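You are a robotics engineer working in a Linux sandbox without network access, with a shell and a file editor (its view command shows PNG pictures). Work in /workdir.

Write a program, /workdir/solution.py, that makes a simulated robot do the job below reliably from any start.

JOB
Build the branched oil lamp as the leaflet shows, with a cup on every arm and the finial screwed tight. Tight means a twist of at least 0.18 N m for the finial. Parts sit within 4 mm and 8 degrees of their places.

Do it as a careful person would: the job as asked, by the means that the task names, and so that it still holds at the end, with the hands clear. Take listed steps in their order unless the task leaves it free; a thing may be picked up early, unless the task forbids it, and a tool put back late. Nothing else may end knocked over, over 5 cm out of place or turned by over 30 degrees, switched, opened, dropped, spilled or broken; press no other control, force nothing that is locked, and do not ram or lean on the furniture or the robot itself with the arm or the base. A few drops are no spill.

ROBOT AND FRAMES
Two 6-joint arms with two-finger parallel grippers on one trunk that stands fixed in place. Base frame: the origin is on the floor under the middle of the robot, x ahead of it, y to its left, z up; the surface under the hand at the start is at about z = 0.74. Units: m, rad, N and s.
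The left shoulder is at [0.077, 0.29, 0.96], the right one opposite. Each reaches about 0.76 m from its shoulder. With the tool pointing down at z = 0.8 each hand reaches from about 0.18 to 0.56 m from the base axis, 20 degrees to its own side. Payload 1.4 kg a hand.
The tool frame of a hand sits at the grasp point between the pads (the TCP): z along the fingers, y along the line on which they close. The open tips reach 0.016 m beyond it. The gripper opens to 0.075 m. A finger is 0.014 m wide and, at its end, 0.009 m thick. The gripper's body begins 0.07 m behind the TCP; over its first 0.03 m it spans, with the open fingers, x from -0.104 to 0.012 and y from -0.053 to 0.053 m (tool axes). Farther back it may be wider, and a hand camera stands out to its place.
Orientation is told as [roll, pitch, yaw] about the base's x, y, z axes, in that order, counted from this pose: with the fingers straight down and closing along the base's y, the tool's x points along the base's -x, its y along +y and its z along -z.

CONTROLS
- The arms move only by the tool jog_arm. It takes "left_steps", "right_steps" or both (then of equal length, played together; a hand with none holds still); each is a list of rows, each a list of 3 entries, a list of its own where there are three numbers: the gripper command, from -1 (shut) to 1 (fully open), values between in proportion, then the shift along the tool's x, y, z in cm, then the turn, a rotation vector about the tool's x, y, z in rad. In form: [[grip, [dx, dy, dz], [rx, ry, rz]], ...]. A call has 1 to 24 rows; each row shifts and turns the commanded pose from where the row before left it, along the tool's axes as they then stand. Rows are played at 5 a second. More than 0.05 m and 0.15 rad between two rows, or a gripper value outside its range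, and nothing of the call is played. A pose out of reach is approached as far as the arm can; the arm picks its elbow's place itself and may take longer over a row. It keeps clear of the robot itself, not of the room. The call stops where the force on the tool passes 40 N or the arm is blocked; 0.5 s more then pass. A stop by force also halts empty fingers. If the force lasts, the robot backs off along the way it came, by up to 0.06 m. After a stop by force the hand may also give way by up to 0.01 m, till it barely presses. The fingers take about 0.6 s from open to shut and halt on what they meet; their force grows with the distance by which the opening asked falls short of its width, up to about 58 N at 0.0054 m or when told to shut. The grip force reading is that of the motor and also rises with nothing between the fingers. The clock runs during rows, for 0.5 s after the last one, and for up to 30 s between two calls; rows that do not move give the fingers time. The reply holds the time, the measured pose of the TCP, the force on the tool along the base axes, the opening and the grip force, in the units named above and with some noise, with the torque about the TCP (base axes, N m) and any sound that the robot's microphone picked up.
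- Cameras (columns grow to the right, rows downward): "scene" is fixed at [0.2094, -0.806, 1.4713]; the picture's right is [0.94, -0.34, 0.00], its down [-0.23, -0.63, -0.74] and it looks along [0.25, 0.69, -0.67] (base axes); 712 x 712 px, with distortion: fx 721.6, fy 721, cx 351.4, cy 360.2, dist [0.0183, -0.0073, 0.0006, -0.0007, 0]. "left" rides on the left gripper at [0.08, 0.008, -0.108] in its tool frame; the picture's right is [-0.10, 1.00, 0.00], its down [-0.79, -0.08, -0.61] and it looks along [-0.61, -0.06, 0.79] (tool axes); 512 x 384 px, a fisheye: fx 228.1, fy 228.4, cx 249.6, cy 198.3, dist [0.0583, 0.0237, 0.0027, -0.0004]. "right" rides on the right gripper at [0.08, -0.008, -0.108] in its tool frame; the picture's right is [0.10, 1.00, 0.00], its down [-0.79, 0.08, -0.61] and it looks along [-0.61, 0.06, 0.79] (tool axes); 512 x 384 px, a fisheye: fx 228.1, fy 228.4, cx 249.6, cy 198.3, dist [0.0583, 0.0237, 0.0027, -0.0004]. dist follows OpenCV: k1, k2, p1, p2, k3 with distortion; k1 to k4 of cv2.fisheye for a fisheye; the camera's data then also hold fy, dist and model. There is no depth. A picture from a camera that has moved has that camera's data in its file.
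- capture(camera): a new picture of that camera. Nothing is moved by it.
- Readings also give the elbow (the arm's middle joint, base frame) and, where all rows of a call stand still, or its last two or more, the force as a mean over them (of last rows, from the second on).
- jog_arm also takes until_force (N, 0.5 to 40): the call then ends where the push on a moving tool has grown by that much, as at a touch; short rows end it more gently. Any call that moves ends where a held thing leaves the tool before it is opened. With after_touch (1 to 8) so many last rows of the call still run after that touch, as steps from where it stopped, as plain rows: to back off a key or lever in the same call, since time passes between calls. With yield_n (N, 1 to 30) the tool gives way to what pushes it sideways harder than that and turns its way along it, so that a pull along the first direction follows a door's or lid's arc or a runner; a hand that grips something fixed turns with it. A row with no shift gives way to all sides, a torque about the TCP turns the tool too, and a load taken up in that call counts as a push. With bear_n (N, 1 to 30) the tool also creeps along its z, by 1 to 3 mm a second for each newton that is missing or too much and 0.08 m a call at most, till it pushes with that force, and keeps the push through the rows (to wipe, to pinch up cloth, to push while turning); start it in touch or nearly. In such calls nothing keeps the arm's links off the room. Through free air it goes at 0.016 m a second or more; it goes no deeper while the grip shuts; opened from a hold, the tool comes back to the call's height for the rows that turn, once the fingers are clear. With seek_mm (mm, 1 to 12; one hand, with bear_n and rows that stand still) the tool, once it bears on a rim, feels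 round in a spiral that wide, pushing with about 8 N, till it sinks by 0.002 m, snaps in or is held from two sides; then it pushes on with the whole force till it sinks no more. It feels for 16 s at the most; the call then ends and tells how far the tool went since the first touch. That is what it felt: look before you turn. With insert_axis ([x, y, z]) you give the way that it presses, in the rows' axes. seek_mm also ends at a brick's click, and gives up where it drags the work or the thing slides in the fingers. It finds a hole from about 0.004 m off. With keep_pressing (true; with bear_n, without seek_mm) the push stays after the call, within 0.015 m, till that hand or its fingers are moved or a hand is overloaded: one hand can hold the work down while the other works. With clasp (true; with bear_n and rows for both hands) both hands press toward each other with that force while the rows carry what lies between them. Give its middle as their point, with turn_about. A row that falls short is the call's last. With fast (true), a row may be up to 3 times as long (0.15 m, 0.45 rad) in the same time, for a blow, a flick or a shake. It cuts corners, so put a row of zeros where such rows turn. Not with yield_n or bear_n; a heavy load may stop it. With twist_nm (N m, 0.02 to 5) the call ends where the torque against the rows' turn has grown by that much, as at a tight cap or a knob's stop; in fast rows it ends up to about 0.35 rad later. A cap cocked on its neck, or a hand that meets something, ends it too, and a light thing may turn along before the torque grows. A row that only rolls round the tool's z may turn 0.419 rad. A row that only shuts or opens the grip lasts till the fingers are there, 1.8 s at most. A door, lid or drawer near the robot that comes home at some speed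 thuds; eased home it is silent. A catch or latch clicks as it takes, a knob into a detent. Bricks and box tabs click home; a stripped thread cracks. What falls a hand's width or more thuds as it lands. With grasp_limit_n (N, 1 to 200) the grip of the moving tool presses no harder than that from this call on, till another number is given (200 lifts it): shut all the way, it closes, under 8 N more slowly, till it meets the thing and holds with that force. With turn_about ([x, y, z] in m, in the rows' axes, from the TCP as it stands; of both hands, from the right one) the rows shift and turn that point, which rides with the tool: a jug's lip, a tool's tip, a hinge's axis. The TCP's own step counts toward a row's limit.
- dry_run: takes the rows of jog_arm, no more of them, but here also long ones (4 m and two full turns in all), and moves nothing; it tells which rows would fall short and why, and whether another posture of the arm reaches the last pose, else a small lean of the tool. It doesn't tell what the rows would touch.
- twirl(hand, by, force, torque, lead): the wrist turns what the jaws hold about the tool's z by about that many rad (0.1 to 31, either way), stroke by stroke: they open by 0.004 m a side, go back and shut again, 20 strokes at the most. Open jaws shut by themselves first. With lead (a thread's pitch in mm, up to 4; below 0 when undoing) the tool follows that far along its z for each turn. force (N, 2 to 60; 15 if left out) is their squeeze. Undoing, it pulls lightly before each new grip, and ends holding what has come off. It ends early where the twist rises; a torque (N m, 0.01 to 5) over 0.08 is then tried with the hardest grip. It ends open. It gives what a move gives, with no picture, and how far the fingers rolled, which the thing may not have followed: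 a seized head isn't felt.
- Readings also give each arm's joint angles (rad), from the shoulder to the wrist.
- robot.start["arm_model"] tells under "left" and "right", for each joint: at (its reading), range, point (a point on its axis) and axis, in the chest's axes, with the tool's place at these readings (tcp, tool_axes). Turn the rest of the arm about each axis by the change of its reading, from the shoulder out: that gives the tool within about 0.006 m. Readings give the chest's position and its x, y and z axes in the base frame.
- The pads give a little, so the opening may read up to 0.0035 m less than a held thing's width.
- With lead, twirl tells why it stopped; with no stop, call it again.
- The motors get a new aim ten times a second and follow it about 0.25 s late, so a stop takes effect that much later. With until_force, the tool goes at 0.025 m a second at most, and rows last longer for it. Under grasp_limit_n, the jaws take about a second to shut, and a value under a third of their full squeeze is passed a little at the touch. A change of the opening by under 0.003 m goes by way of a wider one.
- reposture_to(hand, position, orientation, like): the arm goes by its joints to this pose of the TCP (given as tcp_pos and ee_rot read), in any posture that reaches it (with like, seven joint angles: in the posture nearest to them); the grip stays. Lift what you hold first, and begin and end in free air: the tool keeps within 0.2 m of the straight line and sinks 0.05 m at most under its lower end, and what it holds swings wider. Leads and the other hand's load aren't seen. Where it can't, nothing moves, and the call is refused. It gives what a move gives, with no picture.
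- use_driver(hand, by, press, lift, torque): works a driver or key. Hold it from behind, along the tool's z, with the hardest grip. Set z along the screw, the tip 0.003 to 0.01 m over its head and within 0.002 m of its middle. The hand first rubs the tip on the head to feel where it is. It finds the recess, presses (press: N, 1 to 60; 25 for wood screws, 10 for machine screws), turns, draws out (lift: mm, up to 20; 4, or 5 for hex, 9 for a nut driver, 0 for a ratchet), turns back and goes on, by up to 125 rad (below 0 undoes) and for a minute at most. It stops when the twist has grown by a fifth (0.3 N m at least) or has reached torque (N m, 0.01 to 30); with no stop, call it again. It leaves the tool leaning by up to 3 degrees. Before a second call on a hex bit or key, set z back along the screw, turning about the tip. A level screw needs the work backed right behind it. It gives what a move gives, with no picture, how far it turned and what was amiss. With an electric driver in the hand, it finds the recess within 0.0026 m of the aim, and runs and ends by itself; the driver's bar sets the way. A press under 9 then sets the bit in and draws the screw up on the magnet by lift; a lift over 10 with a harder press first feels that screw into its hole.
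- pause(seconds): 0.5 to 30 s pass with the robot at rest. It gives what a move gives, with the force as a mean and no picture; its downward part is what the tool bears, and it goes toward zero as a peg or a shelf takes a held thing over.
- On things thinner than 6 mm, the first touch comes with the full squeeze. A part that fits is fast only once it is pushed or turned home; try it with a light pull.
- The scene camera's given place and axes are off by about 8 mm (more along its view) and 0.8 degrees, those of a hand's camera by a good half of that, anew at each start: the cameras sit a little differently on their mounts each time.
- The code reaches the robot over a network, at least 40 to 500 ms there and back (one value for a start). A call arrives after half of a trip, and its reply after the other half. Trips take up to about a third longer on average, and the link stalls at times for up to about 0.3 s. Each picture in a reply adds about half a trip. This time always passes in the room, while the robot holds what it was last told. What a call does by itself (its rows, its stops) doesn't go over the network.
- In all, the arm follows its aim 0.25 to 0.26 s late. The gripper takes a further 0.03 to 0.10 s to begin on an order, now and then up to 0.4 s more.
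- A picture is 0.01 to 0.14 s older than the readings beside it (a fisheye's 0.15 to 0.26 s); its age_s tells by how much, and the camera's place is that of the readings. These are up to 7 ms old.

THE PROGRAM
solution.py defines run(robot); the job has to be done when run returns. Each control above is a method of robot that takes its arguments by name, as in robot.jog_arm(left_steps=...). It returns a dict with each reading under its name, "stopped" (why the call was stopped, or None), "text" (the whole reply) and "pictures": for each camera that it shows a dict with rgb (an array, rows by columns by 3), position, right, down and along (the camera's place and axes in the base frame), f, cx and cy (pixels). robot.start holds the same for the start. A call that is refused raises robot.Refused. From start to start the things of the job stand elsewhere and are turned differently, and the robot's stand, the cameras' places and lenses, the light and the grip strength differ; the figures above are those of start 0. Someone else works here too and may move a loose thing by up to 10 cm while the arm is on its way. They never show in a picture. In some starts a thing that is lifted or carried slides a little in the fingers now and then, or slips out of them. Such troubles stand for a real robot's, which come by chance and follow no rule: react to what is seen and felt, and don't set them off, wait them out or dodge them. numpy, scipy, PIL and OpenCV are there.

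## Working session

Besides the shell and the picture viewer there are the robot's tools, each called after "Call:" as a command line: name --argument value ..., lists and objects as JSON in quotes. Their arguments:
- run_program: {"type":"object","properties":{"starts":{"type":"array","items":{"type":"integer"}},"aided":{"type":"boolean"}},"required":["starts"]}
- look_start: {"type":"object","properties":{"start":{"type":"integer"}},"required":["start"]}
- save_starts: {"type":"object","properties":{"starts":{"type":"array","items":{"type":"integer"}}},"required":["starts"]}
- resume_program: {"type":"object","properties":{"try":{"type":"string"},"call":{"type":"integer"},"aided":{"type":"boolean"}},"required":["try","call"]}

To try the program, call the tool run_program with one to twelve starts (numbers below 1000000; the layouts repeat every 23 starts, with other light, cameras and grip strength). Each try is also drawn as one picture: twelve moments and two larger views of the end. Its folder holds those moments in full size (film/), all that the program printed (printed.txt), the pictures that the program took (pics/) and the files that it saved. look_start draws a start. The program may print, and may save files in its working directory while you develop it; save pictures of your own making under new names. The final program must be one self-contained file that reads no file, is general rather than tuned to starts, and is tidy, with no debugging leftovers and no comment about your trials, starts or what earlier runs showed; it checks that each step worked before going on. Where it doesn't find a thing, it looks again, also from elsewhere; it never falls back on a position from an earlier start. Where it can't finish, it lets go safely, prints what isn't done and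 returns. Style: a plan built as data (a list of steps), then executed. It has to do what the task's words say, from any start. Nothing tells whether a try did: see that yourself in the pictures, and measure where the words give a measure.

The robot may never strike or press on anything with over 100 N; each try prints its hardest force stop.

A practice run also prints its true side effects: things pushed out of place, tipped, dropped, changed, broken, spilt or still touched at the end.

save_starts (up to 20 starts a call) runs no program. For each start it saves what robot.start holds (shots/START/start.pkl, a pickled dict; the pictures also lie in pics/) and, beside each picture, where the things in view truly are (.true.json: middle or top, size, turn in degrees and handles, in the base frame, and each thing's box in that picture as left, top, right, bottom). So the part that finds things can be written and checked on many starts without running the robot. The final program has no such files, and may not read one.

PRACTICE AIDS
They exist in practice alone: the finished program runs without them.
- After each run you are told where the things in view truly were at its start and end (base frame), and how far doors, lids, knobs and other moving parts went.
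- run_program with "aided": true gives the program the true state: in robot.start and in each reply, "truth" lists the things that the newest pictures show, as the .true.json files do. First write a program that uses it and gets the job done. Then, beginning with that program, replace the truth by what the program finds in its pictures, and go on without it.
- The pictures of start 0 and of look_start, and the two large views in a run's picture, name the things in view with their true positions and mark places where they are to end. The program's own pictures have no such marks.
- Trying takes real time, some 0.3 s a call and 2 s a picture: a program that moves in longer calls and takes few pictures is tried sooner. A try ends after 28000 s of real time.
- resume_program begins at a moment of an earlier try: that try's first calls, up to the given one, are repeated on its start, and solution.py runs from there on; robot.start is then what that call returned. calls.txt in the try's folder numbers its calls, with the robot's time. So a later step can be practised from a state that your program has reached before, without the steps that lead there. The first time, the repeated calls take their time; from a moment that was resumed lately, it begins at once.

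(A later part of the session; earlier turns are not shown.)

```bash
cd /workdir; cat src/skills.py
```

```text
# ---------------------------------------------------------------- taking and putting

LIGHT, FIRM, HARDEST = 12, 30, 200  # grip forces
LIFT = 13                           # how much of the lamp's weight a hand takes, within its payload


@contextmanager
def retreating(retreat):
    """Gets a hand out of a tight place before a trouble is passed on."""
    try:
        yield
    except Trouble:
        retreat()
        raise


def in_hand(hand, thing, place):
    """Makes a thing the hand's own. Between the pads it may slide and swing; it rolls only in a loose hold."""
    degrees = (1, 4, 1) if hand.hold.firm else (8, 6, 8) if thing.kind in HUBS else (2, 5, 2)
    thing.put(hand, place, spread((2, 0.7, 2), degrees, inv(hand.tool) @ place))


def still_there(bench, thing, views):
    """Fits a thing that is about to be taken to new pictures; tells whether they show it. Of the lamp, the rod will do."""
    there = bench.confirm(thing, views) or bench.brass_at(thing, views)[0] > 0.45
    return thing is bench.lamp and borne_out(bench.refit(thing.family[:2], views, True)[thing.guests[0]]) > 0.45 or there


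def reach_for(bench, hand, thing, grasp):
    """Brings the open fingers round a thing, by what the hand's camera shows."""
    passed = thing.host is hand.other
    hand.grip(grasp.opening)
    bench.go(hand, drawn_back(thing.place @ grasp.start, STANDOFF))
    with retreating(lambda: hand.glide(drawn_back(thing.place @ grasp.start, STANDOFF))):
        for back in (0.02, 0.0):
            views = [bench.eyes.look(hand)] + [hand.other.view] * passed
            gone = [] if passed else bench.gone(views[0])
            if thing not in gone and not still_there(bench, thing, views):
                gone.append(thing)
            for lost in gone * (not passed):
                bench.lose(lost)
            if gone:
                raise Trouble(f'the {gone[0].kind} is not where it was')
            hand.settle(drawn_back(thing.place @ grasp.start, back), 0.002 if back else 0.0012)


def take_hold(hand, thing, grasp, force=FIRM):
    place = thing.place @ grasp.start @ inv(grasp.tools)
    place = moved(place, -apply(inv(hand.tool) @ place, grasp.pinch)[1] * hand.tool[:3, 1])
    hand.grip(0.0, grasp_limit_n=force)
    log('  width %.1f of %.1f' % (hand.width * 1e3, grasp.width * 1e3))
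    if not -0.005 < hand.width - grasp.width < 0.003:
        hand.grip(grasp.opening)
        hand.glide(drawn_back(hand.tool, STANDOFF))
        raise Trouble(f'the fingers did not close on the {thing.kind} as they should')
    hand.hold = grasp
    in_hand(hand, thing, place)


def see_hold(bench, hand, others=()):
    """Finds how a part sits in the fingers; tells whether the pictures show it there."""
    thing = hand.load
    if hand.width < 0.003:
        raise Slip(thing)
    hand.sure = bench.confirm(thing, [bench.eyes.look(hand), *others])
    return hand.sure


def check_hold(bench, hand, others=()):
    if not see_hold(bench, hand, others):
        raise Trouble(f'the {hand.load.kind} does not sit in the fingers as it should')


def pick(bench, hand, thing, grasp):
    reach_for(bench, hand, thing, grasp)
    take_hold(hand, thing, grasp)
    hand.glide(moved(hand.tool, 0.04 * EZ))
    check_hold(bench, hand)


def let_go(hand, place, host=None):
    """Eases a part's weight on to the table or its host, opens the fingers and draws them back."""
    hand.contact = hand.weight * EZ
    with suppress(Slip):
        hand.glide(hand.tool)
        hand.grip(hand.hold.width + SLACK)
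    hand.contact, hand.bias, hand.opening = np.zeros(3), np.zeros(6), hand.hold.width + SLACK
    if host:
        hand.load.put(host, place, looseness(hand.load.kind))
    else:
        hand.load.lay(place)
    hand.glide(drawn_back(hand.tool, 0.045))


def put_down(bench, hand, place, lean):
    """Sets a part down on the table, and finds where it has come to rest."""
    thing = hand.load
    bench.go(hand, moved(place, 0.03 * EZ) @ hand.grasp)
    if see_hold(bench, hand):
        hand.settle(moved(place, 0.006 * EZ) @ hand.grasp, 0.002)
    hand.glide(moved(place, -0.002 * EZ) @ hand.grasp, 0.004)
    let_go(hand, lain(thing, place, lean))
    if not hand.sure or bench.confirm(thing, [bench.eyes.look(hand)]) < 0.8:
        bench.lose(thing)
        bench.find_missing()


def drag(hand, start, end):
    """Slides the held lamp from one place on the table to another, with most of its weight in the hand."""
    way = (end - start)[:3, 3]
    hand.contact = (hand.weight - LIFT) * (EZ - 0.5 * way / max(np.linalg.norm(way), 0.01))
    hand.follow([between(start, end, s) @ hand.grasp for s in np.linspace(0, 1, 3 + pieces(np.linalg.norm(way), 0.01))])
    log('  slid', untwist(inv(end @ hand.grasp) @ hand.tool) * U, hand.force, hand.width)


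def feel_yaw(hand, place, grasp):
    """Turns the place of the lamp as its square rod is turned, by the rod's widths from three bearings."""
    bearings, widths, yaws = [], [], np.radians(np.arange(-45, 45, 0.5))
    for turn in (-0.25, 0.25, 0.0):
        hand.grip(0.02)
        hand.glide(place @ pose(spin(2, turn)) @ grasp, shake=True)
        hand.grip(0.0, grasp_limit_n=LIGHT)
        x, y = (inv(place) @ hand.tool)[:2, 1]
        bearings, widths = bearings + [np.arctan2(y, x)], widths + [hand.width]
    off = yaws[:, None] - bearings
    misses = widths - 0.008 * (np.abs(np.cos(off)) + np.abs(np.sin(off)))
    best = (misses.var(1) + 0.3 * misses.mean(1) ** 2).argmin()
    log('  felt', np.array(bearings), np.array(widths) * 1e3, np.degrees(yaws[best]), misses[best] * 1e3)
    return place @ pose(spin(2, yaws[best]))


def slide(bench, hand, grasp, goal):
    """Slides the lamp over the table by its rod. It turns only while it slides, so a long turn takes some swaying."""
    def standing():
        place = foot.place
        return pose(swing(place[:3, 2], EZ) @ place[:3, :3], np.r_[apply(place, grasp.pinch)[:2], TABLE])

    foot = bench.lamp
    reach_for(bench, hand, foot, grasp)
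    take_hold(hand, foot, grasp, HARDEST)
    start = standing()
    distance, turn = gap(start, goal)
    sways = [(-1) ** k * SWAY for k in range(int(np.ceil((turn / 5 - distance) / 0.04)))]
    corners = np.array([start[:3, 3]] + [goal[:3, 3] + sway for sway in sways + [0]])
    along = np.r_[0, np.cumsum(np.linalg.norm(np.diff(corners, axis=0), axis=1) + 0.001)]
    for corner, share in zip(corners[1:], along[1:] / along[-1]):
        drag(hand, standing(), pose(between(start, goal, share)[:3, :3], corner))
    for _ in range(2):
        if gap(standing(), goal)[0] > 0.01:
            drag(hand, standing(), goal)
    place, hand.contact = standing(), hand.weight * EZ
    hand.glide(hand.tool)
    let_go(hand, feel_yaw(hand, place, inv(place) @ hand.tool) if hand.width > 0.0083 else place)
    bench.yaw_known = True
    bench.align_lamp()


def hand_over(bench, giver, take, place):
    taker, thing = giver.other, giver.load
    bench.go(giver, place @ giver.grasp)
    check_hold(bench, giver)
    reach_for(bench, taker, thing, take)
    take_hold(taker, thing, take)
    giver.grip(giver.hold.width + SLACK)
    giver.glide(drawn_back(giver.tool, 0.05))
    check_hold(bench, taker, [bench.eyes.look(giver)])
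    bench.park(giver)


# ---------------------------------------------------------------- mounting

GAP = 0.003                         # how far above its host a part is lined up
TAPS = 0.0007 * np.sqrt(np.arange(18))[:, None] * spin(2, 2.4 * np.arange(18))[:, :, 0]       # where to try, round the aim


def watch_seat(bench, way, view):
    """A low picture of a seat by the free hand, across the line of sight of another picture, and out of the way."""
    def liking(toward):
        return -2.5 * (toward @ sight) ** 2 - 4 * (toward[:, 2] - 0.3) ** 2

    sight = unit((view.at[:3, 3] - way.mouth) * (1, 1, 0))
    return bench.watch(way.hand.other, way.mouth, liking, 0.12, 0.035, Obstacles((way.path(), 0.004)))


def line_up(bench, way, watchers):
    """Brings a held part just over its seat, by pictures that show both; gives the hands that now watch the seat."""
    hand, thing = way.hand, way.hand.load
    host = bench.mounted('bowl')[0] if way.kind == 'finial' else way.hosts         # the bowl hides most of the rod
    views = [bench.eyes.glance(each) for each in [hand] + watchers]
    views += watch_seat(bench, way, views[-1])
    things = [thing, host] + [host.host] * (host.kind in (*HUBS, 'bowl'))
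    for doubtful in (thing, host, None):
        seen = bench.refit(things, views, True, way.mouth)
        if min(borne_out(seen[thing]), borne_out(seen[host])) > 0.45:
            break
        if doubtful and borne_out(seen[doubtful]) <= 0.45:
            bench.confirm(doubtful, views)
    log('  off', untwist(inv(way.hosts.place @ way.seats) @ thing.place) * U - [0, 0, lead(way.kind) * 1000, 0, 0, 0])
    if borne_out(seen[thing]) < 0.35:
        hand.sure = False
        raise Trouble(f'the {thing.kind} does not sit in the fingers as it should')
    if borne_out(seen[host]) < 0.25:
        bench.lose(bench.lamp)
        raise Trouble(f'the {host.kind} is not where it was')
    hand.settle(way.aim(lead(way.kind) + GAP), 0.001)
    return [hand.other] * (len(views) > 1)


def tap(way, aside, depth=0.006):
    """Sets a part down on its host, a little beside its aim; tells how far it got below the host's top."""
    top = lead(way.kind)
    way.hand.follow([moved(way.aim(top + height), aside) for height in np.r_[GAP, GAP, -np.arange(0, depth + 0.001, 0.003)]])
    log('  tap', aside[:2] * 1e3, (way.hand.tool - way.aim(top))[:3, 3] * 1e3)
    return top - way.height


def enter(way):
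    """Taps a part on its host, here and there about its aim, till it goes in; tells whether it did."""
    return any(tap(way, aside) > 0.003 for aside in TAPS)


def find_thread(way):
    """Taps the finial on the rod till it drops on to the thread. The drop is small, so the rod's top is felt first."""
    def top_at(side):
        hand.glide(moved(hand.tool, 0.007 * EZ))
        return tap(way, side * hand.tool[:3, 1], 0.009)

    hand = way.hand
    for _ in range(2):
        hand.load.at = hand.load.at @ shift(z=min(top_at(-0.006), top_at(0.006)))
    return any(tap(way, 1.4 * aside, 0.009) > 0.0012 for aside in TAPS)


def sink(way, height):
    """Lowers a part to a height over its seat, bit by bit, wiggling it where it sticks; tells whether it got there."""
    for _ in range(12):
        goal = max(height, way.height - 0.02)
        way.hand.glide(way.aim(goal), 0.005, shake=goal == height)
        if way.height > goal + 0.007:
            turns = [pose(spin(2, yaw)) for yaw in (0.1, 0.2, 0.1, 0, -0.1, -0.2, -0.1, 0)]
            way.hand.follow([way.aim(goal + 0.005, turn) for turn in turns], True)
            log('  wiggled', (way.height - goal) * 1e3)
        if goal == height or way.height > goal + 0.012:
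            break
    return way.height < height + 0.007


def lift_off(way, height):
    """Lifts a part off its seat, stretch by stretch; tells whether it came."""
    for _ in range(12):
        way.hand.glide(way.aim(min(way.height + 0.025, height)), 0.006)
        if way.height > height - 0.004:
            return True
    return False


def plug(bench, way, watchers):
    """Pushes an arm's peg down its socket, or a cup down its pin; tells whether the pictures show it there."""
    sink(way, -0.003)
    bench.refit([way.hand.load, way.hosts], [bench.eyes.glance(each) for each in [way.hand] + watchers], True, way.mouth)
    log('  plugged', untwist(inv(way.hosts.place @ way.seats) @ way.hand.load.place) * U)
    return way.height < 0.003


def thread(bench, way, watchers):
    """Lowers a part down the rod; tells whether it went."""
    hand, thing = way.hand, way.hand.load
    if way.pivot:
        if not sink(way, way.turning):
            return False
        place, grasp = thing.place, hand.hold.as_held(hand)
        hand.grip(0.0, grasp_limit_n=LIGHT)
        hand.follow([place @ grasp.pivoted(s * way.pivot).tools for s in np.linspace(0, 1, 12)])
        hand.grip(0.0, grasp_limit_n=FIRM)
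        in_hand(hand, thing, place)
        bench.confirm(thing, [bench.eyes.glance(hand)])
    return sink(way, way.drop - 0.001) or bool(way.pivot)


class Strokes:
    """The strokes by which a hand turns the finial down its thread."""
    PITCH, TRAVEL = 0.00125 / (2 * np.pi), 0.0065       # how far it sinks for each rad, and in all
    SNUG, TIGHT = 0.15, 0.35                            # twists, as they are read: the joints' friction is in them

    def __init__(self, hand):
        self.hand, self.home, self.axis, self.turned = hand, hand.tool, hand.load.place[:3, 3], 0.0

    def aim(self, angle, lift=0.0):
        """The tool's pose at some angle into a stroke."""
        sunk = min(self.PITCH * (self.turned + angle), self.TRAVEL)
        return moved(shift(*self.axis) @ pose(spin(2, -angle)) @ shift(*-self.axis) @ self.home, (lift - sunk) * EZ)

    @property
    def angle(self):
        return -untwist(self.hand.tool @ inv(self.home))[5]

    @property
    def twist(self):
        return min(self.hand.torque[2], -self.hand.torque @ self.hand.reading[:3, 2])

    def turn(self):
        """Makes a stroke; tells whether the finial has come to bear. A free stroke shows where the thread's axis lies."""
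        hand, start = self.hand, self.hand.tool
        with suppress(Slip):
            stop = hand.follow([self.aim(angle) for angle in np.linspace(self.angle, STROKE, 21)[1:]], twist_nm=self.SNUG)
            log('  stroke %.1f %.2f' % (self.turned, self.angle), stop, 'off', (hand.tool - self.aim(self.angle))[:3, 3] * 1e3, 'F', hand.force, 'T', hand.torque, '%.2f w %.1f' % (self.twist, hand.width * 1e3))
            if not stop and self.twist < self.SNUG:
                stroke = (hand.tool @ inv(start))[:2, :2]
                self.axis[:2] = np.linalg.solve(np.eye(2) - stroke, hand.tool[:2, 3] - stroke @ start[:2, 3])
                return False
        return True

    def holds(self):
        """Whether the thread holds the finial against a light pull."""
        tool = self.hand.tool
        self.hand.glide(moved(tool, 0.008 * EZ), 0.003)
        log('  pulled', (self.hand.tool - tool)[:3, 3] * 1e3)
        return (self.hand.tool - tool)[2, 3] < 0.003

    def regrip(self, force):
        """Goes back with open fingers, for the next stroke."""
        hand, angle = self.hand, self.angle
        with suppress(Slip):
            hand.glide(hand.tool, shake=True)
            hand.grip(0.042)
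        hand.opening = 0.042
        hand.follow([self.aim(back, 0.004) for back in np.linspace(angle, 0, 2 + pieces(abs(angle), 0.12))])
        self.turned += angle
        with suppress(Trouble):
            hand.settle(self.aim(0), 0.0015)
        hand.grip(0.0, grasp_limit_n=force)
        log('  regrip', force, 'off', (hand.tool - self.aim(0))[:3, 3] * 1e3, 'w %.1f' % (hand.width * 1e3))
        if hand.width < 0.012:
            raise Slip(hand.load)

    def tighten(self):
        """Makes a stroke by small steps, till the twist has twice been read as tight; tells whether it has."""
        twists = [0.0]
        with suppress(Slip):
            for angle in np.arange(0.05, STROKE, 0.05):
                self.hand.follow([self.aim(angle)])
                twists.append(self.twist)
                log('  tighten %.3f %.3f' % (angle, self.angle), 'off', (self.hand.tool - self.aim(self.angle))[:3, 3] * 1e3, 'F', self.hand.force, 'T', self.hand.torque, '%.2f w %.1f' % (self.twist, self.hand.width * 1e3))
                if min(twists[-2:]) > self.TIGHT:
                    return True
        return False


def screw(bench, way, watchers=()):
    """Starts the finial on its thread and turns it till it is tight; tells whether the thread took it."""
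    hand = way.hand
    hand.contact = (hand.weight + 3) * EZ
    hand.glide(hand.tool, shake=True)
    strokes = Strokes(hand)
    snug, hand.contact = strokes.turn(), hand.weight * EZ
    hand.glide(hand.tool, shake=True)
    if not strokes.holds():
        hand.contact = np.zeros(3)
        return False
    for _ in range(24):
        strokes.regrip(HARDEST if snug else FIRM)
        bench.tight = snug and strokes.tighten()
        if bench.tight:
            break
        snug = strokes.twist > strokes.SNUG if snug else strokes.turn()
    return True


def sits(bench, thing, views, slack):
    """Whether the pictures show a part on its seat. It can't lie deeper than that: there the host's place is at fault."""
    if not views or bench.confirm(thing, views) < 0.6:
        return False
    off = inv(thing.seat) @ thing.at
    log('  sits', untwist(off) * U)
    return (np.linalg.norm(off[:2, 3]) < 0.0035 + slack and -0.006 < off[2, 3] < 0.003 + slack
            and off[2, 2] > np.cos(0.12 + 30 * slack))


def check_seat(bench, thing, views, slack=0.0):
    """Makes sure that a part is on its seat, with a closer look if these pictures leave a doubt."""
    if not sits(bench, thing, views, slack):
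        thing.at, views = thing.seat, bench.look_round(thing.middle, (-0.8, 0.0, 0.8), 0.5, 0.12, 0.04)
        bench.refit([thing.host], views)
        if not sits(bench, thing, views, slack):
            host = thing.host
            bench.lose(thing)
            raise Trouble(f'the {thing.kind} does not sit on the {host.kind}')


def insert(bench, way):
    """Gets a held part from over its seat on to it, in several tries; gives the hands that watch."""
    begin, finish = (find_thread, screw) if way.kind == 'finial' else (enter, thread if way.kind in HEIGHTS else plug)
    watchers = line_up(bench, way, [])
    for _ in range(4):
        watchers = line_up(bench, way, watchers)
        if begin(way) and finish(bench, way, watchers):
            return watchers
        if not lift_off(way, lead(way.kind) + GAP):
            return watchers
    raise Trouble(f'the {way.kind} does not go on the {way.hosts.kind}')


def release(bench, way, watchers=()):
    """Lets a mounted part go, and checks that it sits right."""
    thing = way.hand.load
    log('  end', untwist(inv(way.hosts.place @ way.seats) @ thing.place) * U)
    thing.seat = way.seats
    let_go(way.hand, way.hosts.place @ thing.seat, way.hosts)
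    check_seat(bench, thing, [bench.eyes.glance(each) for each in (way.hand, *watchers)])


def seat(bench, way):
    """Mounts the part that a hand holds."""
    above, watchers = lead(way.kind) + hover(way.kind), []
    bench.go(way.hand, way.aim(above))
    check_hold(bench, way.hand)
    with retreating(lambda: lift_off(way, above)), suppress(Slip):
        watchers = insert(bench, way)
    release(bench, way, watchers)
```

```bash
cd /workdir; cat src/find.py src/eyes.py
```

```text
# ---------------------------------------------------------------- finding parts in pictures

class Thing(Guess):
    """A part of the lamp. Its pose counts from its host: the part it sits on, a hand's camera, or else the room."""

    def __init__(self, kind, at):
        super().__init__(at, spread(5, 12))
        self.kind, self.shape, self.likeness = kind, SHAPES[kind], 0.0
        self.host, self.guests, self.seat, self.doubt = None, [], None, spread(2, 3)
        rise = self.middle[2] - self.shape.middle[2] - TABLE
        self.standing = 'arm' not in kind and at[2, 2] > 0.9 and abs(rise) < 0.007
        if self.standing:
            self.at = pose(swing(at[:3, 2], EZ) @ at[:3, :3], self.middle - (self.shape.middle[2] + rise) * EZ)
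            self.information = spread((5, 5, 0.3), (0.2, 0.2, 15))

    def put(self, host, place, doubt):
        """Gives the thing a new host, and a doubt that each later fit of its pose begins with."""
        if self.host:
            self.host.guests.remove(self)
        self.host, self.at, self.doubt = host, inv(host.place) @ place if host else place, doubt
        if host:
            host.guests.append(self)

    def lay(self, place):
        """Puts the thing on the table, where later fits may shift and turn it, but hardly lift or tilt it."""
        if 'arm' not in self.kind and place[2, 2] > 0.999:
            self.put(None, place, spread((2, 2, 0.2), (0.1, 0.1, 3 if 'hub' in self.kind else 0.7)))
        else:
            self.put(None, place, spread((3, 3, 0.4), (1.5, 1.5, 6), moved(place, -apply(place, self.shape.middle))))

    @property
    def place(self):
        return self.host.place @ self.at if self.host else self.at

    @property
    def chain(self):
        return (self.host.chain if self.host else []) + [(self, False)]

    @property
    def family(self):
        return [self] + [thing for guest in self.guests for thing in guest.family]

    @property
    def middle(self):
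        return apply(self.place, self.shape.middle)

    @property
    def solid(self):
        return self.shape, self.place


def lattice(low, high, size):
    return np.stack(np.meshgrid(*(np.arange(a, b, size, dtype=np.float32) for a, b in zip(low, high)), indexing='ij'), -1)


def in_the_way(solids, view, target, radius):
    """Those of the solids that may hide, or be hidden by, a ball about the target."""
    eye = view.at[:3, 3]
    rays = np.array([apply(at, shape.middle) for shape, at in solids] + [target]) - eye
    size = np.arcsin(np.minimum(np.r_[[shape.radius for shape, _ in solids], radius] / np.linalg.norm(rays, axis=1), 1))
    apart = np.arccos(np.clip(unit(rays) @ unit(rays[-1]), -1, 1))
    return [solid for solid, near in zip(solids, apart < size + size[-1]) if near]


def silhouette(view, shape, at):
    """A window of the picture about the shape, and the pixels in it that the shape covers."""
    uv, size = view.pixels(apply(at, shape.skin)), (view.lens.width, view.lens.height)
    (left, top), (right, bottom) = np.clip([uv.min(0) - 6, uv.max(0) + 7], 0, size).astype(int)
    window, back = np.s_[top:bottom, left:right], inv(at) @ view.at
    rays, covered = view.lens.grid[window], np.zeros((bottom - top, right - left), np.uint8)
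    if covered.size:
        cv2.fillConvexPoly(covered, cv2.convexHull((uv - (left, top)).round().astype(np.int32)), 1)
        covered = cv2.dilate(covered, np.ones((3, 3), np.uint8))
        covered[covered > 0] = shape.hides(apply(back, 2 * rays[covered > 0]), back[:3, 3])
    return window, covered


def widened(image, pixels):
    return cv2.dilate(image, cv2.getStructuringElement(cv2.MORPH_ELLIPSE, (2 * pixels + 1,) * 2))


def showing(views, thing, most=7):
    """Those of the views that show a thing best."""
    points = apply(thing.place, thing.shape.probes[0])
    worth = np.array([v.sample(v.clear, points).mean() ** 2 / np.linalg.norm(v.at[:3, 3] - thing.middle) for v in views])
    return [views[k] for k in np.argsort(-worth)[:most] if worth[k] > 1.2]


def sightings_of(thing, views, solids, fixed=False):
    """Sightings whose fit leaves the views where they are; if fixed, also the thing's hosts."""
    chain = [(Guess(thing.host.place, spread(0.3, 0.1)), False), (thing, False)] if fixed and thing.host else thing.chain
    return [Sighting(v, thing.shape, chain[-1:] if v is thing.chain[0][0] else [(Guess(v.at, v.information), True)] + chain,
                     in_the_way(solids, v, thing.middle, thing.shape.radius), thing.kind != 'rod') for v in views]


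def likeness(sightings, taken=None):
    """How well fitted sightings show their shape: new brass inside its outline, none round it, and its edges."""
    inside, around, edges = np.zeros((3, 2))
    for s in sightings:
        if s.count:
            T, lens = s.relative(), s.view.lens
            at, across = lens.project(apply(T, s.shape.edges[s.index[s.rim], 0])), s.across[s.rim]
            size = lens.f[0] / np.linalg.norm(apply(T, s.shape.middle))
            inner, outer = at - max(0.0022 * size, 1.2) * across, at + max(0.003 * size, 3) * across
            weight = s.share[s.rim] * ~s.shape.hides(apply(inv(T), 2 * lens.rays(outer)), inv(T)[:3, 3], 0.001)
            free = [1 - sample(taken[s.view], uv) if taken else 1 for uv in (inner, outer)]
            inside += (weight * free[0]) @ sample(s.view.evidence, inner), (weight * (1 + free[0]) / 2).sum()
            around += (weight * free[1]) @ np.maximum(sample(s.view.evidence, outer), 0), (weight * free[1]).sum()
            edges += s.support * s.share.sum(), s.share.sum()
    inside, around, edges = (total / (weight + 3) for total, weight in (inside, around, edges))
    return ((1 + inside) / 2 - around) * np.sqrt(edges)


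class Search:
    """Finds parts where the views agree on brass that no known thing accounts for."""
    CELL, LIKELY = 0.0025, 0.43

    def __init__(self, views, known, clutter):
        self.views, self.clutter, self.solids = views, clutter, clutter.screens + [clutter.top]
        self.rng = np.random.default_rng(len(views))
        self.taken = {view: np.zeros(view.hidden.shape, np.uint8) for view in views}
        for solid in known:
            self.account(*solid)

    def account(self, shape, at):
        self.solids.append((shape, at))
        for view in self.views:
            window, covered = silhouette(view, shape, at)
            if covered.size:
                self.taken[view][window] |= widened(covered, 2)

    def agreement(self, points, slack):
        """From zero to one: how well the views agree on new brass at the points, give or take some pixels."""
        against, support, shades = np.zeros(len(points)), np.zeros(len(points)), []
        possible = self.clutter.possible(points)
        for shape, at in self.clutter.screens + [self.clutter.top]:
            depth, top = shape.depth(apply(inv(at), points)), apply(at, shape.skin)[:, 2].max()
            shades.append((shape, inv(at), (depth < 0.04 + 0.5 * (top - TABLE)) & (points[:, 2] < top)))
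            possible &= depth > -0.004
        alive = np.nonzero(possible)[0]
        for view in self.views:
            uv = view.pixels(points[alive])
            seen = sample(widened(view.evidence, slack) if slack else view.evidence, uv)
            weight = np.minimum(0.15 / ((points[alive] - view.at[:3, 3]) ** 2).sum(1), 1) ** 1.5
            for shape, back, shaded in shades:
                close = np.nonzero(shaded[alive])[0]
                weight[close[shape.hides(apply(back, points[alive[close]]), apply(back, view.at[:3, 3]))]] = 0
            against[alive] += weight * np.maximum(-seen, 0)
            support[alive] += np.sqrt(weight) * np.maximum(seen, 0) * (1 - sample(self.taken[view], uv))
            alive = alive[against[alive] < 3.5]
        return np.exp(-against * 5 / (support + 2.5)) * np.clip(support - 0.9, 0, 1)

    def lumps(self, grid):
        """The lumps of new brass on a coarse grid: the corner and the finer cells' agreement of each."""
        layers = np.array_split(grid, 1 + grid.size // 200000, 2)
        coarse = np.dstack([self.agreement(layer.reshape(-1, 3), 2).reshape(layer.shape[:3]) for layer in layers])
        labels = ndimage.label(coarse > 0.4, np.ones((3, 3, 3)))[0]
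        for k, box in enumerate(ndimage.find_objects(labels)):
            if (labels[box] == k + 1).sum() > 12:
                mine = ndimage.binary_dilation(np.pad(labels[box] == k + 1, 2), np.ones((3, 3, 3)))
                mine, corner = np.kron(mine, np.ones((2, 2, 2), bool)), grid[box][0, 0, 0] - 4.5 * self.CELL
                cells = np.zeros(mine.shape, np.float32)
                cells[mine] = self.agreement(corner + np.argwhere(mine) * self.CELL, 0)
                if (cells > 0.5).sum() > 60:
                    yield corner, cells

    def match(self, kind, posture, corner, cells):
        """How well a part in some posture fits a lump at best, and in which pose."""
        shape, rng, full = SHAPES[kind], self.rng, np.argwhere(cells > 0.5) * self.CELL + corner
        inner, outer = shape.probes
        probes = (np.vstack([inner, outer]) - shape.middle).astype(np.float32) / self.CELL
        weights = np.r_[np.full(len(inner), 1 / len(inner)), np.full(len(outer), -0.6 / len(outer))].astype(np.float32)

        def worth(R, p):
            at = (R.reshape(-1, 3).astype(np.float32) @ probes.T).reshape(len(R), 3, -1)
            at += ((p - corner) / self.CELL + 0.5)[..., None]
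            return cells.ravel()[np.ravel_multi_index(at.astype(int).transpose(1, 0, 2), cells.shape, mode='clip')] @ weights

        standing = posture == 'usual' and 'arm' not in kind
        downs = [-EZ] if standing or posture in ('racked', 'leaning') else shape.rests[:2 if posture == 'usual' else None]
        n = 300 if standing else int(30000 * shape.radius * min(len(downs) + 1, 5))
        rests, rest = np.array([swing(down, -EZ) for down in downs]), rng.integers(0, len(downs), n)
        lying = np.arange(n) < {'leaning': 0, 'tumbled': n // 2}.get(posture, n)
        lean = Rotation.from_rotvec(rng.normal(0, 0.25, (n, 3)) * ~lying[:, None]).as_matrix()
        R = lean @ spin(2, rng.uniform(0, 2 * np.pi, n)) @ rests[rest]
        p = full[rng.integers(0, len(full), n)] - (R @ probes[rng.integers(0, len(inner), n), :, None])[..., 0] * self.CELL
        p[lying, 2] = TABLE - (rests[:, 2] @ (shape.skin - shape.middle).T).min(1)[rest[lying]]
        p[:, 2] += (posture == 'racked') * (Clutter.RACK_HEIGHT - 0.0157)
        for size, kept in ((0.004, 40), (0.003, 25), (0.002, 12), (0.0015, 6), (0.001, 3)):
            best = np.argsort(-worth(R, p))[:kept // 3 if standing else kept]
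            R, p, n = np.repeat(R[best], 20, 0), np.repeat(p[best], 20, 0), 20 * len(best)
            change = rng.normal(0, size, (n, 6)) * (np.arange(n) % 20 > 0)[:, None]
            change[::1 if standing else 2, 2:5] = 0
            R, p = Rotation.from_rotvec(change[:, 3:] / shape.radius).as_matrix() @ R, p + change[:, :3]
        scores = worth(R, p)
        at = pose(R[scores.argmax()], p[scores.argmax()]) @ shift(*-shape.middle)
        covered = cKDTree(apply(at, shape.skin)[:, :2]).query(full[::1 + len(full) // 300, :2])[0] < 0.005
        return scores.max() + 0.5 * covered.mean(), at

    def fitted(self, kind, at):
        thing = Thing(kind, at)
        sightings = sightings_of(thing, showing(self.views, thing), self.solids)
        fit(sightings, (12,) + WIDE if kind in ('foot', 'dish') else WIDE[1:])
        thing.likeness = likeness(sightings, self.taken) - (0 if thing.standing or 'arm' in kind else 0.12)
        return thing

    def offers(self, corner, cells, kinds):
        """The things that a lump may be, fitted to the pictures."""
        full, things = corner + np.argwhere(cells > 0.5) * self.CELL, []
        kinds = [kind for kind in kinds if SHAPES[kind].radius < 0.9 * np.linalg.norm(np.ptp(full, axis=0))]
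        racked = any((shape.depth(apply(inv(at), full - 0.01 * EZ)) < 0).sum() > 40 for shape, at in self.clutter.rack)
        for posture in ('racked', 'usual', 'leaning', 'tumbled')[not racked:]:
            if max((thing.likeness for thing in things), default=0) > 0.64:
                break
            matches = [(*self.match(kind, posture, corner, cells), kind) for kind in kinds
                       if posture == 'usual' or kind != 'foot' and (posture != 'racked' or 'arm' in kind)]
            matches.sort(key=lambda match: -match[0])
            for score, at, kind in matches[:3]:
                if score > max(0.45, matches[0][0] - 0.22):
                    things.append(self.fitted(kind, at))
                    if 0.15 < things[-1].likeness < 0.6:
                        things.append(self.fitted(kind, things[-1].at))
        return things

    def run(self, low, high, wanted):
        """Finds up to the wanted numbers of each kind in a box of space, the likeliest things first."""
        wanted, found, offers = dict(wanted), [], []
        grids = [lattice(low, high, 2 * self.CELL)]
        while grids and any(wanted.values()):
            kinds = [kind for kind in wanted if wanted[kind]]
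            for corner, cells in [lump for grid in grids for lump in self.lumps(grid)]:
                room = np.maximum(corner, low), np.minimum(corner + np.array(cells.shape) * self.CELL, high)
                offers += [(room, thing) for thing in self.offers(corner, cells, kinds)]
            grids, settled = [], set()
            for room, thing in sorted(offers, key=lambda offer: -offer[1].likeness):
                clash = any((other.shape.depth(apply(inv(other.at) @ thing.at, thing.shape.probes[0])) < 0).mean() > 0.08
                            for other in found if np.linalg.norm(other.middle - thing.middle) < 0.15)
                if id(room) not in settled and wanted[thing.kind] and thing.likeness > self.LIKELY and not clash:
                    settled.add(id(room))
                    wanted[thing.kind] -= 1
                    found.append(thing)
                    self.account(*thing.solid)
                    grids.append(lattice(*room, 2 * self.CELL))
            offers = []
        return found


# ---------------------------------------------------------------- what else is on the table

class Clutter:
    """The table's outline, the rack, and a height map of all that is not bare table."""
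    CELL, CORNER, RACK_HEIGHT = 0.003, np.array([0.08, -0.96, TABLE]), 0.022

    def __init__(self, views, base):
        self.grid = lattice(self.CORNER, (1.04, 0.96, TABLE + 0.001), self.CELL)[:, :, 0]
        tables = [cv2.erode(view.table().astype(np.uint8), np.ones((3, 3), np.uint8)) for view in views]

        def share(images, points, reach=0.8):
            near = [v.sample(v.clear, points) * (np.linalg.norm(points - v.at[:3, 3], axis=-1) < reach) for v in views]
            return sum(view.sample(image, points) * w for view, image, w in zip(views, images, near)) / (sum(near) + 1e-6)

        bare = share(tables, self.grid)
        broad, bare = ndimage.binary_opening(bare > 0.5, np.ones((11, 11))), bare > 0.05
        self.top = self.rectangle(ndimage.binary_dilation(broad & self.largest(bare), np.ones((5, 5))), -0.04, -0.001)
        inside = self.top[0].depth(apply(inv(self.top[1]), self.grid - 0.02 * EZ)) < -0.008
        self.bare = bare & inside
        taken = ndimage.binary_opening(inside & ~bare & (self.grid[..., 0] > 0.24), np.ones((2, 2)))
        colours = [view.ratios(0.8) for view in views]
        wood = [((yellow > 0.15) & (view.evidence < 0)).astype(np.uint8) for view, (_, yellow) in zip(views, colours)]
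        pale = [((red < -0.25) & (yellow < 0.15)).astype(np.uint8) for red, yellow in colours]
        wood = ndimage.binary_closing(share(wood, self.grid + self.RACK_HEIGHT * EZ, 0.6) > 0.5, np.ones((5, 5))) & inside
        wood = self.largest(ndimage.binary_opening(wood, np.ones((7, 7))))
        self.rack = [self.fit_rack(wood, views)] if wood.sum() * self.CELL ** 2 > 0.01 else []
        self.base, self.screens = base, self.rack + [(BEAM, base)]
        self.height, rising = np.zeros(bare.shape), taken.copy()
        for z in np.arange(0.01, 0.3, 0.01):
            self.height[rising] = z
            rising[rising] = share(tables, self.grid[rising] + z * EZ) < 0.05
        leaflet = self.largest(taken & ndimage.binary_closing(share(pale, self.grid) > 0.5, np.ones((9, 9))))
        slope = np.cumsum(ndimage.binary_dilation(leaflet, np.ones((3, 15))), 0) * self.CELL * 1.9
        self.height = np.where(ndimage.binary_dilation(leaflet, np.ones((7, 3))), np.minimum(slope, 0.3), self.height)
        self.leaflet = ndimage.binary_dilation(leaflet, np.ones((3, 21)))
        for solid in self.rack:
            self.erase(*solid)

    @staticmethod
    def largest(mask):
        labels, n = ndimage.label(mask)
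        return labels == 1 + np.bincount(labels.ravel())[1:].argmax() if n else mask

    def rectangle(self, mask, low, high):
        """The box, between two heights over the table, that just covers a mask's cells."""
        middle, sides, angle = cv2.minAreaRect(self.grid[mask][:, :2].copy())
        shape = box(*(1000 * (np.array(sides) + self.CELL)), (1000 * low, 1000 * high), min(sides) / 25)
        return shape, pose(spin(2, np.radians(angle)), np.r_[middle, TABLE])

    def fit_rack(self, mask, views):
        """The rack as its edges show it; failing that, as its colour does."""
        rough, at = self.rectangle(mask, 0, self.RACK_HEIGHT)
        size = np.ptp(rough.skin, axis=0)
        rack = Guess(at @ pose(spin(2, np.pi / 2 * (size[0] > size[1]))), spread((8, 8, 0.2), (0.1, 0.1, 4)))
        shape = box(124, 250, (0, 1000 * self.RACK_HEIGHT), 0.005)
        sightings = [Sighting(view, shape, [(Guess(view.at, view.information), True), (rack, False)], brass=False)
                     for view in views if np.linalg.norm(view.at[:3, 3] - at[:3, 3]) < 0.5]
        fit(sightings, (12,) + WIDE)
        return (shape, rack.at) if borne_out(sightings) > 0.4 else (rough, at)

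    def cells(self, points):
        cells = ((points - self.CORNER)[..., :2] / self.CELL).round().astype(np.int32)
        return np.clip(cells, 0, np.array(self.bare.shape) - 1)

    def possible(self, points):
        """Where a part can be: anywhere but in the leaflet, whose drawings look like brass."""
        return ~self.leaflet[tuple(self.cells(points).T)]

    def erase(self, shape, at):
        """Takes what a known thing accounts for out of the height map."""
        cells = self.cells(apply(at, shape.skin)).astype(np.int32)
        covered = cv2.fillConvexPoly(np.zeros(self.height.shape, np.uint8), cv2.convexHull(cells[:, ::-1].copy()), 1)
        self.height[(widened(covered, 3) > 0) & (self.height < 0.15)] = 0

    def update(self):
        """Renews the points on the height map, on the rack and on the wall behind the table."""
        back = self.grid[self.bare][:, 0].max()
        height = self.height * ndimage.binary_opening(self.height > 0, np.ones((4, 4)))
        doubtful = ndimage.binary_opening(height > 0, np.ones((9, 9))) & (self.grid[..., 0] > back - 0.16) & (height < 0.15)
        height = np.maximum(height, 0.2 * ndimage.binary_dilation(doubtful, np.ones((9, 9))))
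        height = ndimage.maximum_filter(height, 2)[::2, ::2]
        lowest, points = ndimage.minimum_filter(height, 3), [skin_of(self.rack)]
        for below in np.arange(0, 0.3, 0.008):
            side = (height > 0) & (height - below > lowest - 0.004)
            points.append(self.grid[::2, ::2][side] + np.outer(height[side] - below, EZ))
        self.points = np.vstack(points + [lattice((back, -0.9, TABLE), (back + 0.001, 0.9, 1.4), 0.03).reshape(-1, 3)])


# ---------------------------------------------------------------- looking

SURVEY = np.radians([[52, -3, 99, 60, 109, 72], [-3, 8, 101, 50, 109, 82], [-20, 10, 95, 56, 103, 105],
                     [28, 9, 88, 57, 85, -11], [24, 7, 92, 51, 69, -79], [10, -9, 112, 37, 60, -103],
                     [-18, 1, 110, 47, 61, -103], [-26, 10, 115, 36, 101, -106], [-53, -3, 116, 64, 73, -59],
                     [-46, 7, 112, 37, 67, -87], [-28, -5, 112, 53, 59, -44], [-36, 8, 119, 29, 71, -28]])
PARKED = np.radians([-50, -10, 100, 65, 90, 0])


class Eyes:
    """Takes pictures with the hands' cameras and tells where they were taken from."""

    def __init__(self, robot, hands):
        self.robot, self.hands, self.map = robot, hands, None

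    def capture(self, hand):
        picture = self.robot.capture(camera=hand.side)['pictures'][hand.side]
        view = View(picture, hand.lens, hand.place, hand.side)
        view.q, hand.view = hand.q, view
        own = hand.solids(seen=True)
        covered = np.zeros(view.hidden.shape, np.uint8)
        for shape, at in own[:2] + own[4:] + hand.other.solids(seen=True):
            X = apply(inv(view.at) @ at, shape.skin)
            X = X[X[:, 2] > 0.15 * np.linalg.norm(X, axis=1)]
            if len(X) > 2:
                cv2.fillConvexPoly(covered, cv2.convexHull(view.lens.project(X).round().astype(np.int32)), 1)
        view.hidden = cv2.dilate(covered, np.ones((7, 7), np.uint8)) > 0
        return view

    def chart(self, views):
        """Makes the table's map from first pictures, and learns from them how the arms truly stand."""
        placed = [max(views[:4], key=lambda v: v.table().sum())]
        self.map = TableMap(placed)
        for lap in range(4):
            before = len(placed)
            for view in views + views:
                if view not in placed and self.map.locate(view, wide=True):
                    self.map.add(view)
                    placed.append(view)
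            if len(placed) < 4 or (lap > 1 and len(placed) == before):
                break
            self.map.adjust(placed)
            for hand in self.hands:
                hand.linkage.sightings = [v for v in placed if v.side == hand.side]
            calibrate([hand.linkage for hand in self.hands if hand.linkage.sightings])
            placed = [v for hand in self.hands for v in hand.linkage.believable()]
            self.map = TableMap(placed)
            for hand in self.hands:
                for view in views:
                    if view.side == hand.side and view not in placed:
                        view.at = hand.linkage.tool(view.q) @ hand.linkage.mount
        if any(len(hand.linkage.sightings) < 5 for hand in self.hands):
            raise Trouble('the pictures of the table do not fit together')
        for view in placed:
            view.information = spread(0.4, 0.08)
        for hand in self.hands:
            hand.linkage.sightings = []
        return placed

    def look(self, hand):
        """A new picture; where the table tells its place, the hand's place is corrected too."""
        view = self.glance(hand)
        if self.map.locate(view):
            hand.trust(view)
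        return view

    def glance(self, hand):
        """A new picture from where the joints' readings put the camera."""
        view = self.capture(hand)
        view.information = spread(2, 0.4)
        return view

    def viewpoint(self, hand, target, obstacles, blockers, distance, liking, radius=0.03):
        """Joint angles from which the hand's camera sees the target freely, from a direction that is liked."""
        rng, n = hand.rng, 20000
        q = rng.uniform(Q_LOW + 0.15, Q_HIGH - 0.15, (n, 6))
        q[:, :3], q[:, 3] = (0, 0, 1.5), rng.uniform(-1.0, 2.1, n)
        heading = np.arctan2(*(target - shoulder(hand.side))[1::-1])
        q[:, 0] = -SIGN[hand.side] * heading + rng.uniform(-0.7, 0.7, n)
        cameras, span = forward(hand.side, q) @ hand.linkage.mount, distance * (1 + 1.1 * rng.random(n) ** 1.5)
        rim, pixels = np.minimum(radius / span * 228, 70), rng.uniform((-230, -190), (230, 20), (n, 2))
        framed = (np.linalg.norm(pixels, axis=1) < 255 - rim) & (np.abs(pixels[:, 1] + 85) < 105 - rim)
        framed &= (pixels[:, 1] < -35 - rim) | (np.abs(pixels[:, 0]) > 85 + rim)
        toward = -np.einsum('nij,nj->ni', cameras[:, :3, :3], hand.lens.rays(pixels + (253, 195)))
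        cameras[:, :3, 3] = target + span[:, None] * toward
        q, reach = hand.linkage.joints(cameras @ inv(hand.linkage.mount))
        cost = np.log(span / distance) - liking(toward) + 0.5 * np.linalg.norm((q - hand.q) * hand.LEVER, axis=1)
        order = np.nonzero(framed & (reach > 0.12) & (cameras[:, 2, 3] > TABLE + 0.035))[0]
        probes = target + np.vstack([np.zeros(3), 0.25 * radius * np.eye(3), -0.25 * radius * np.eye(3)[:2]])
        for batch in np.array_split(order[np.argsort(cost[order])], 1 + len(order) // 100):
            for k in batch[hand.room(obstacles, q[batch], 0.015, 0.014) > 0.014]:
                eye = cameras[k, :3, 3]
                if not any(shape.hides(apply(inv(at), probes), apply(inv(at), eye)).any() for shape, at in blockers):
                    yield q[k]
```

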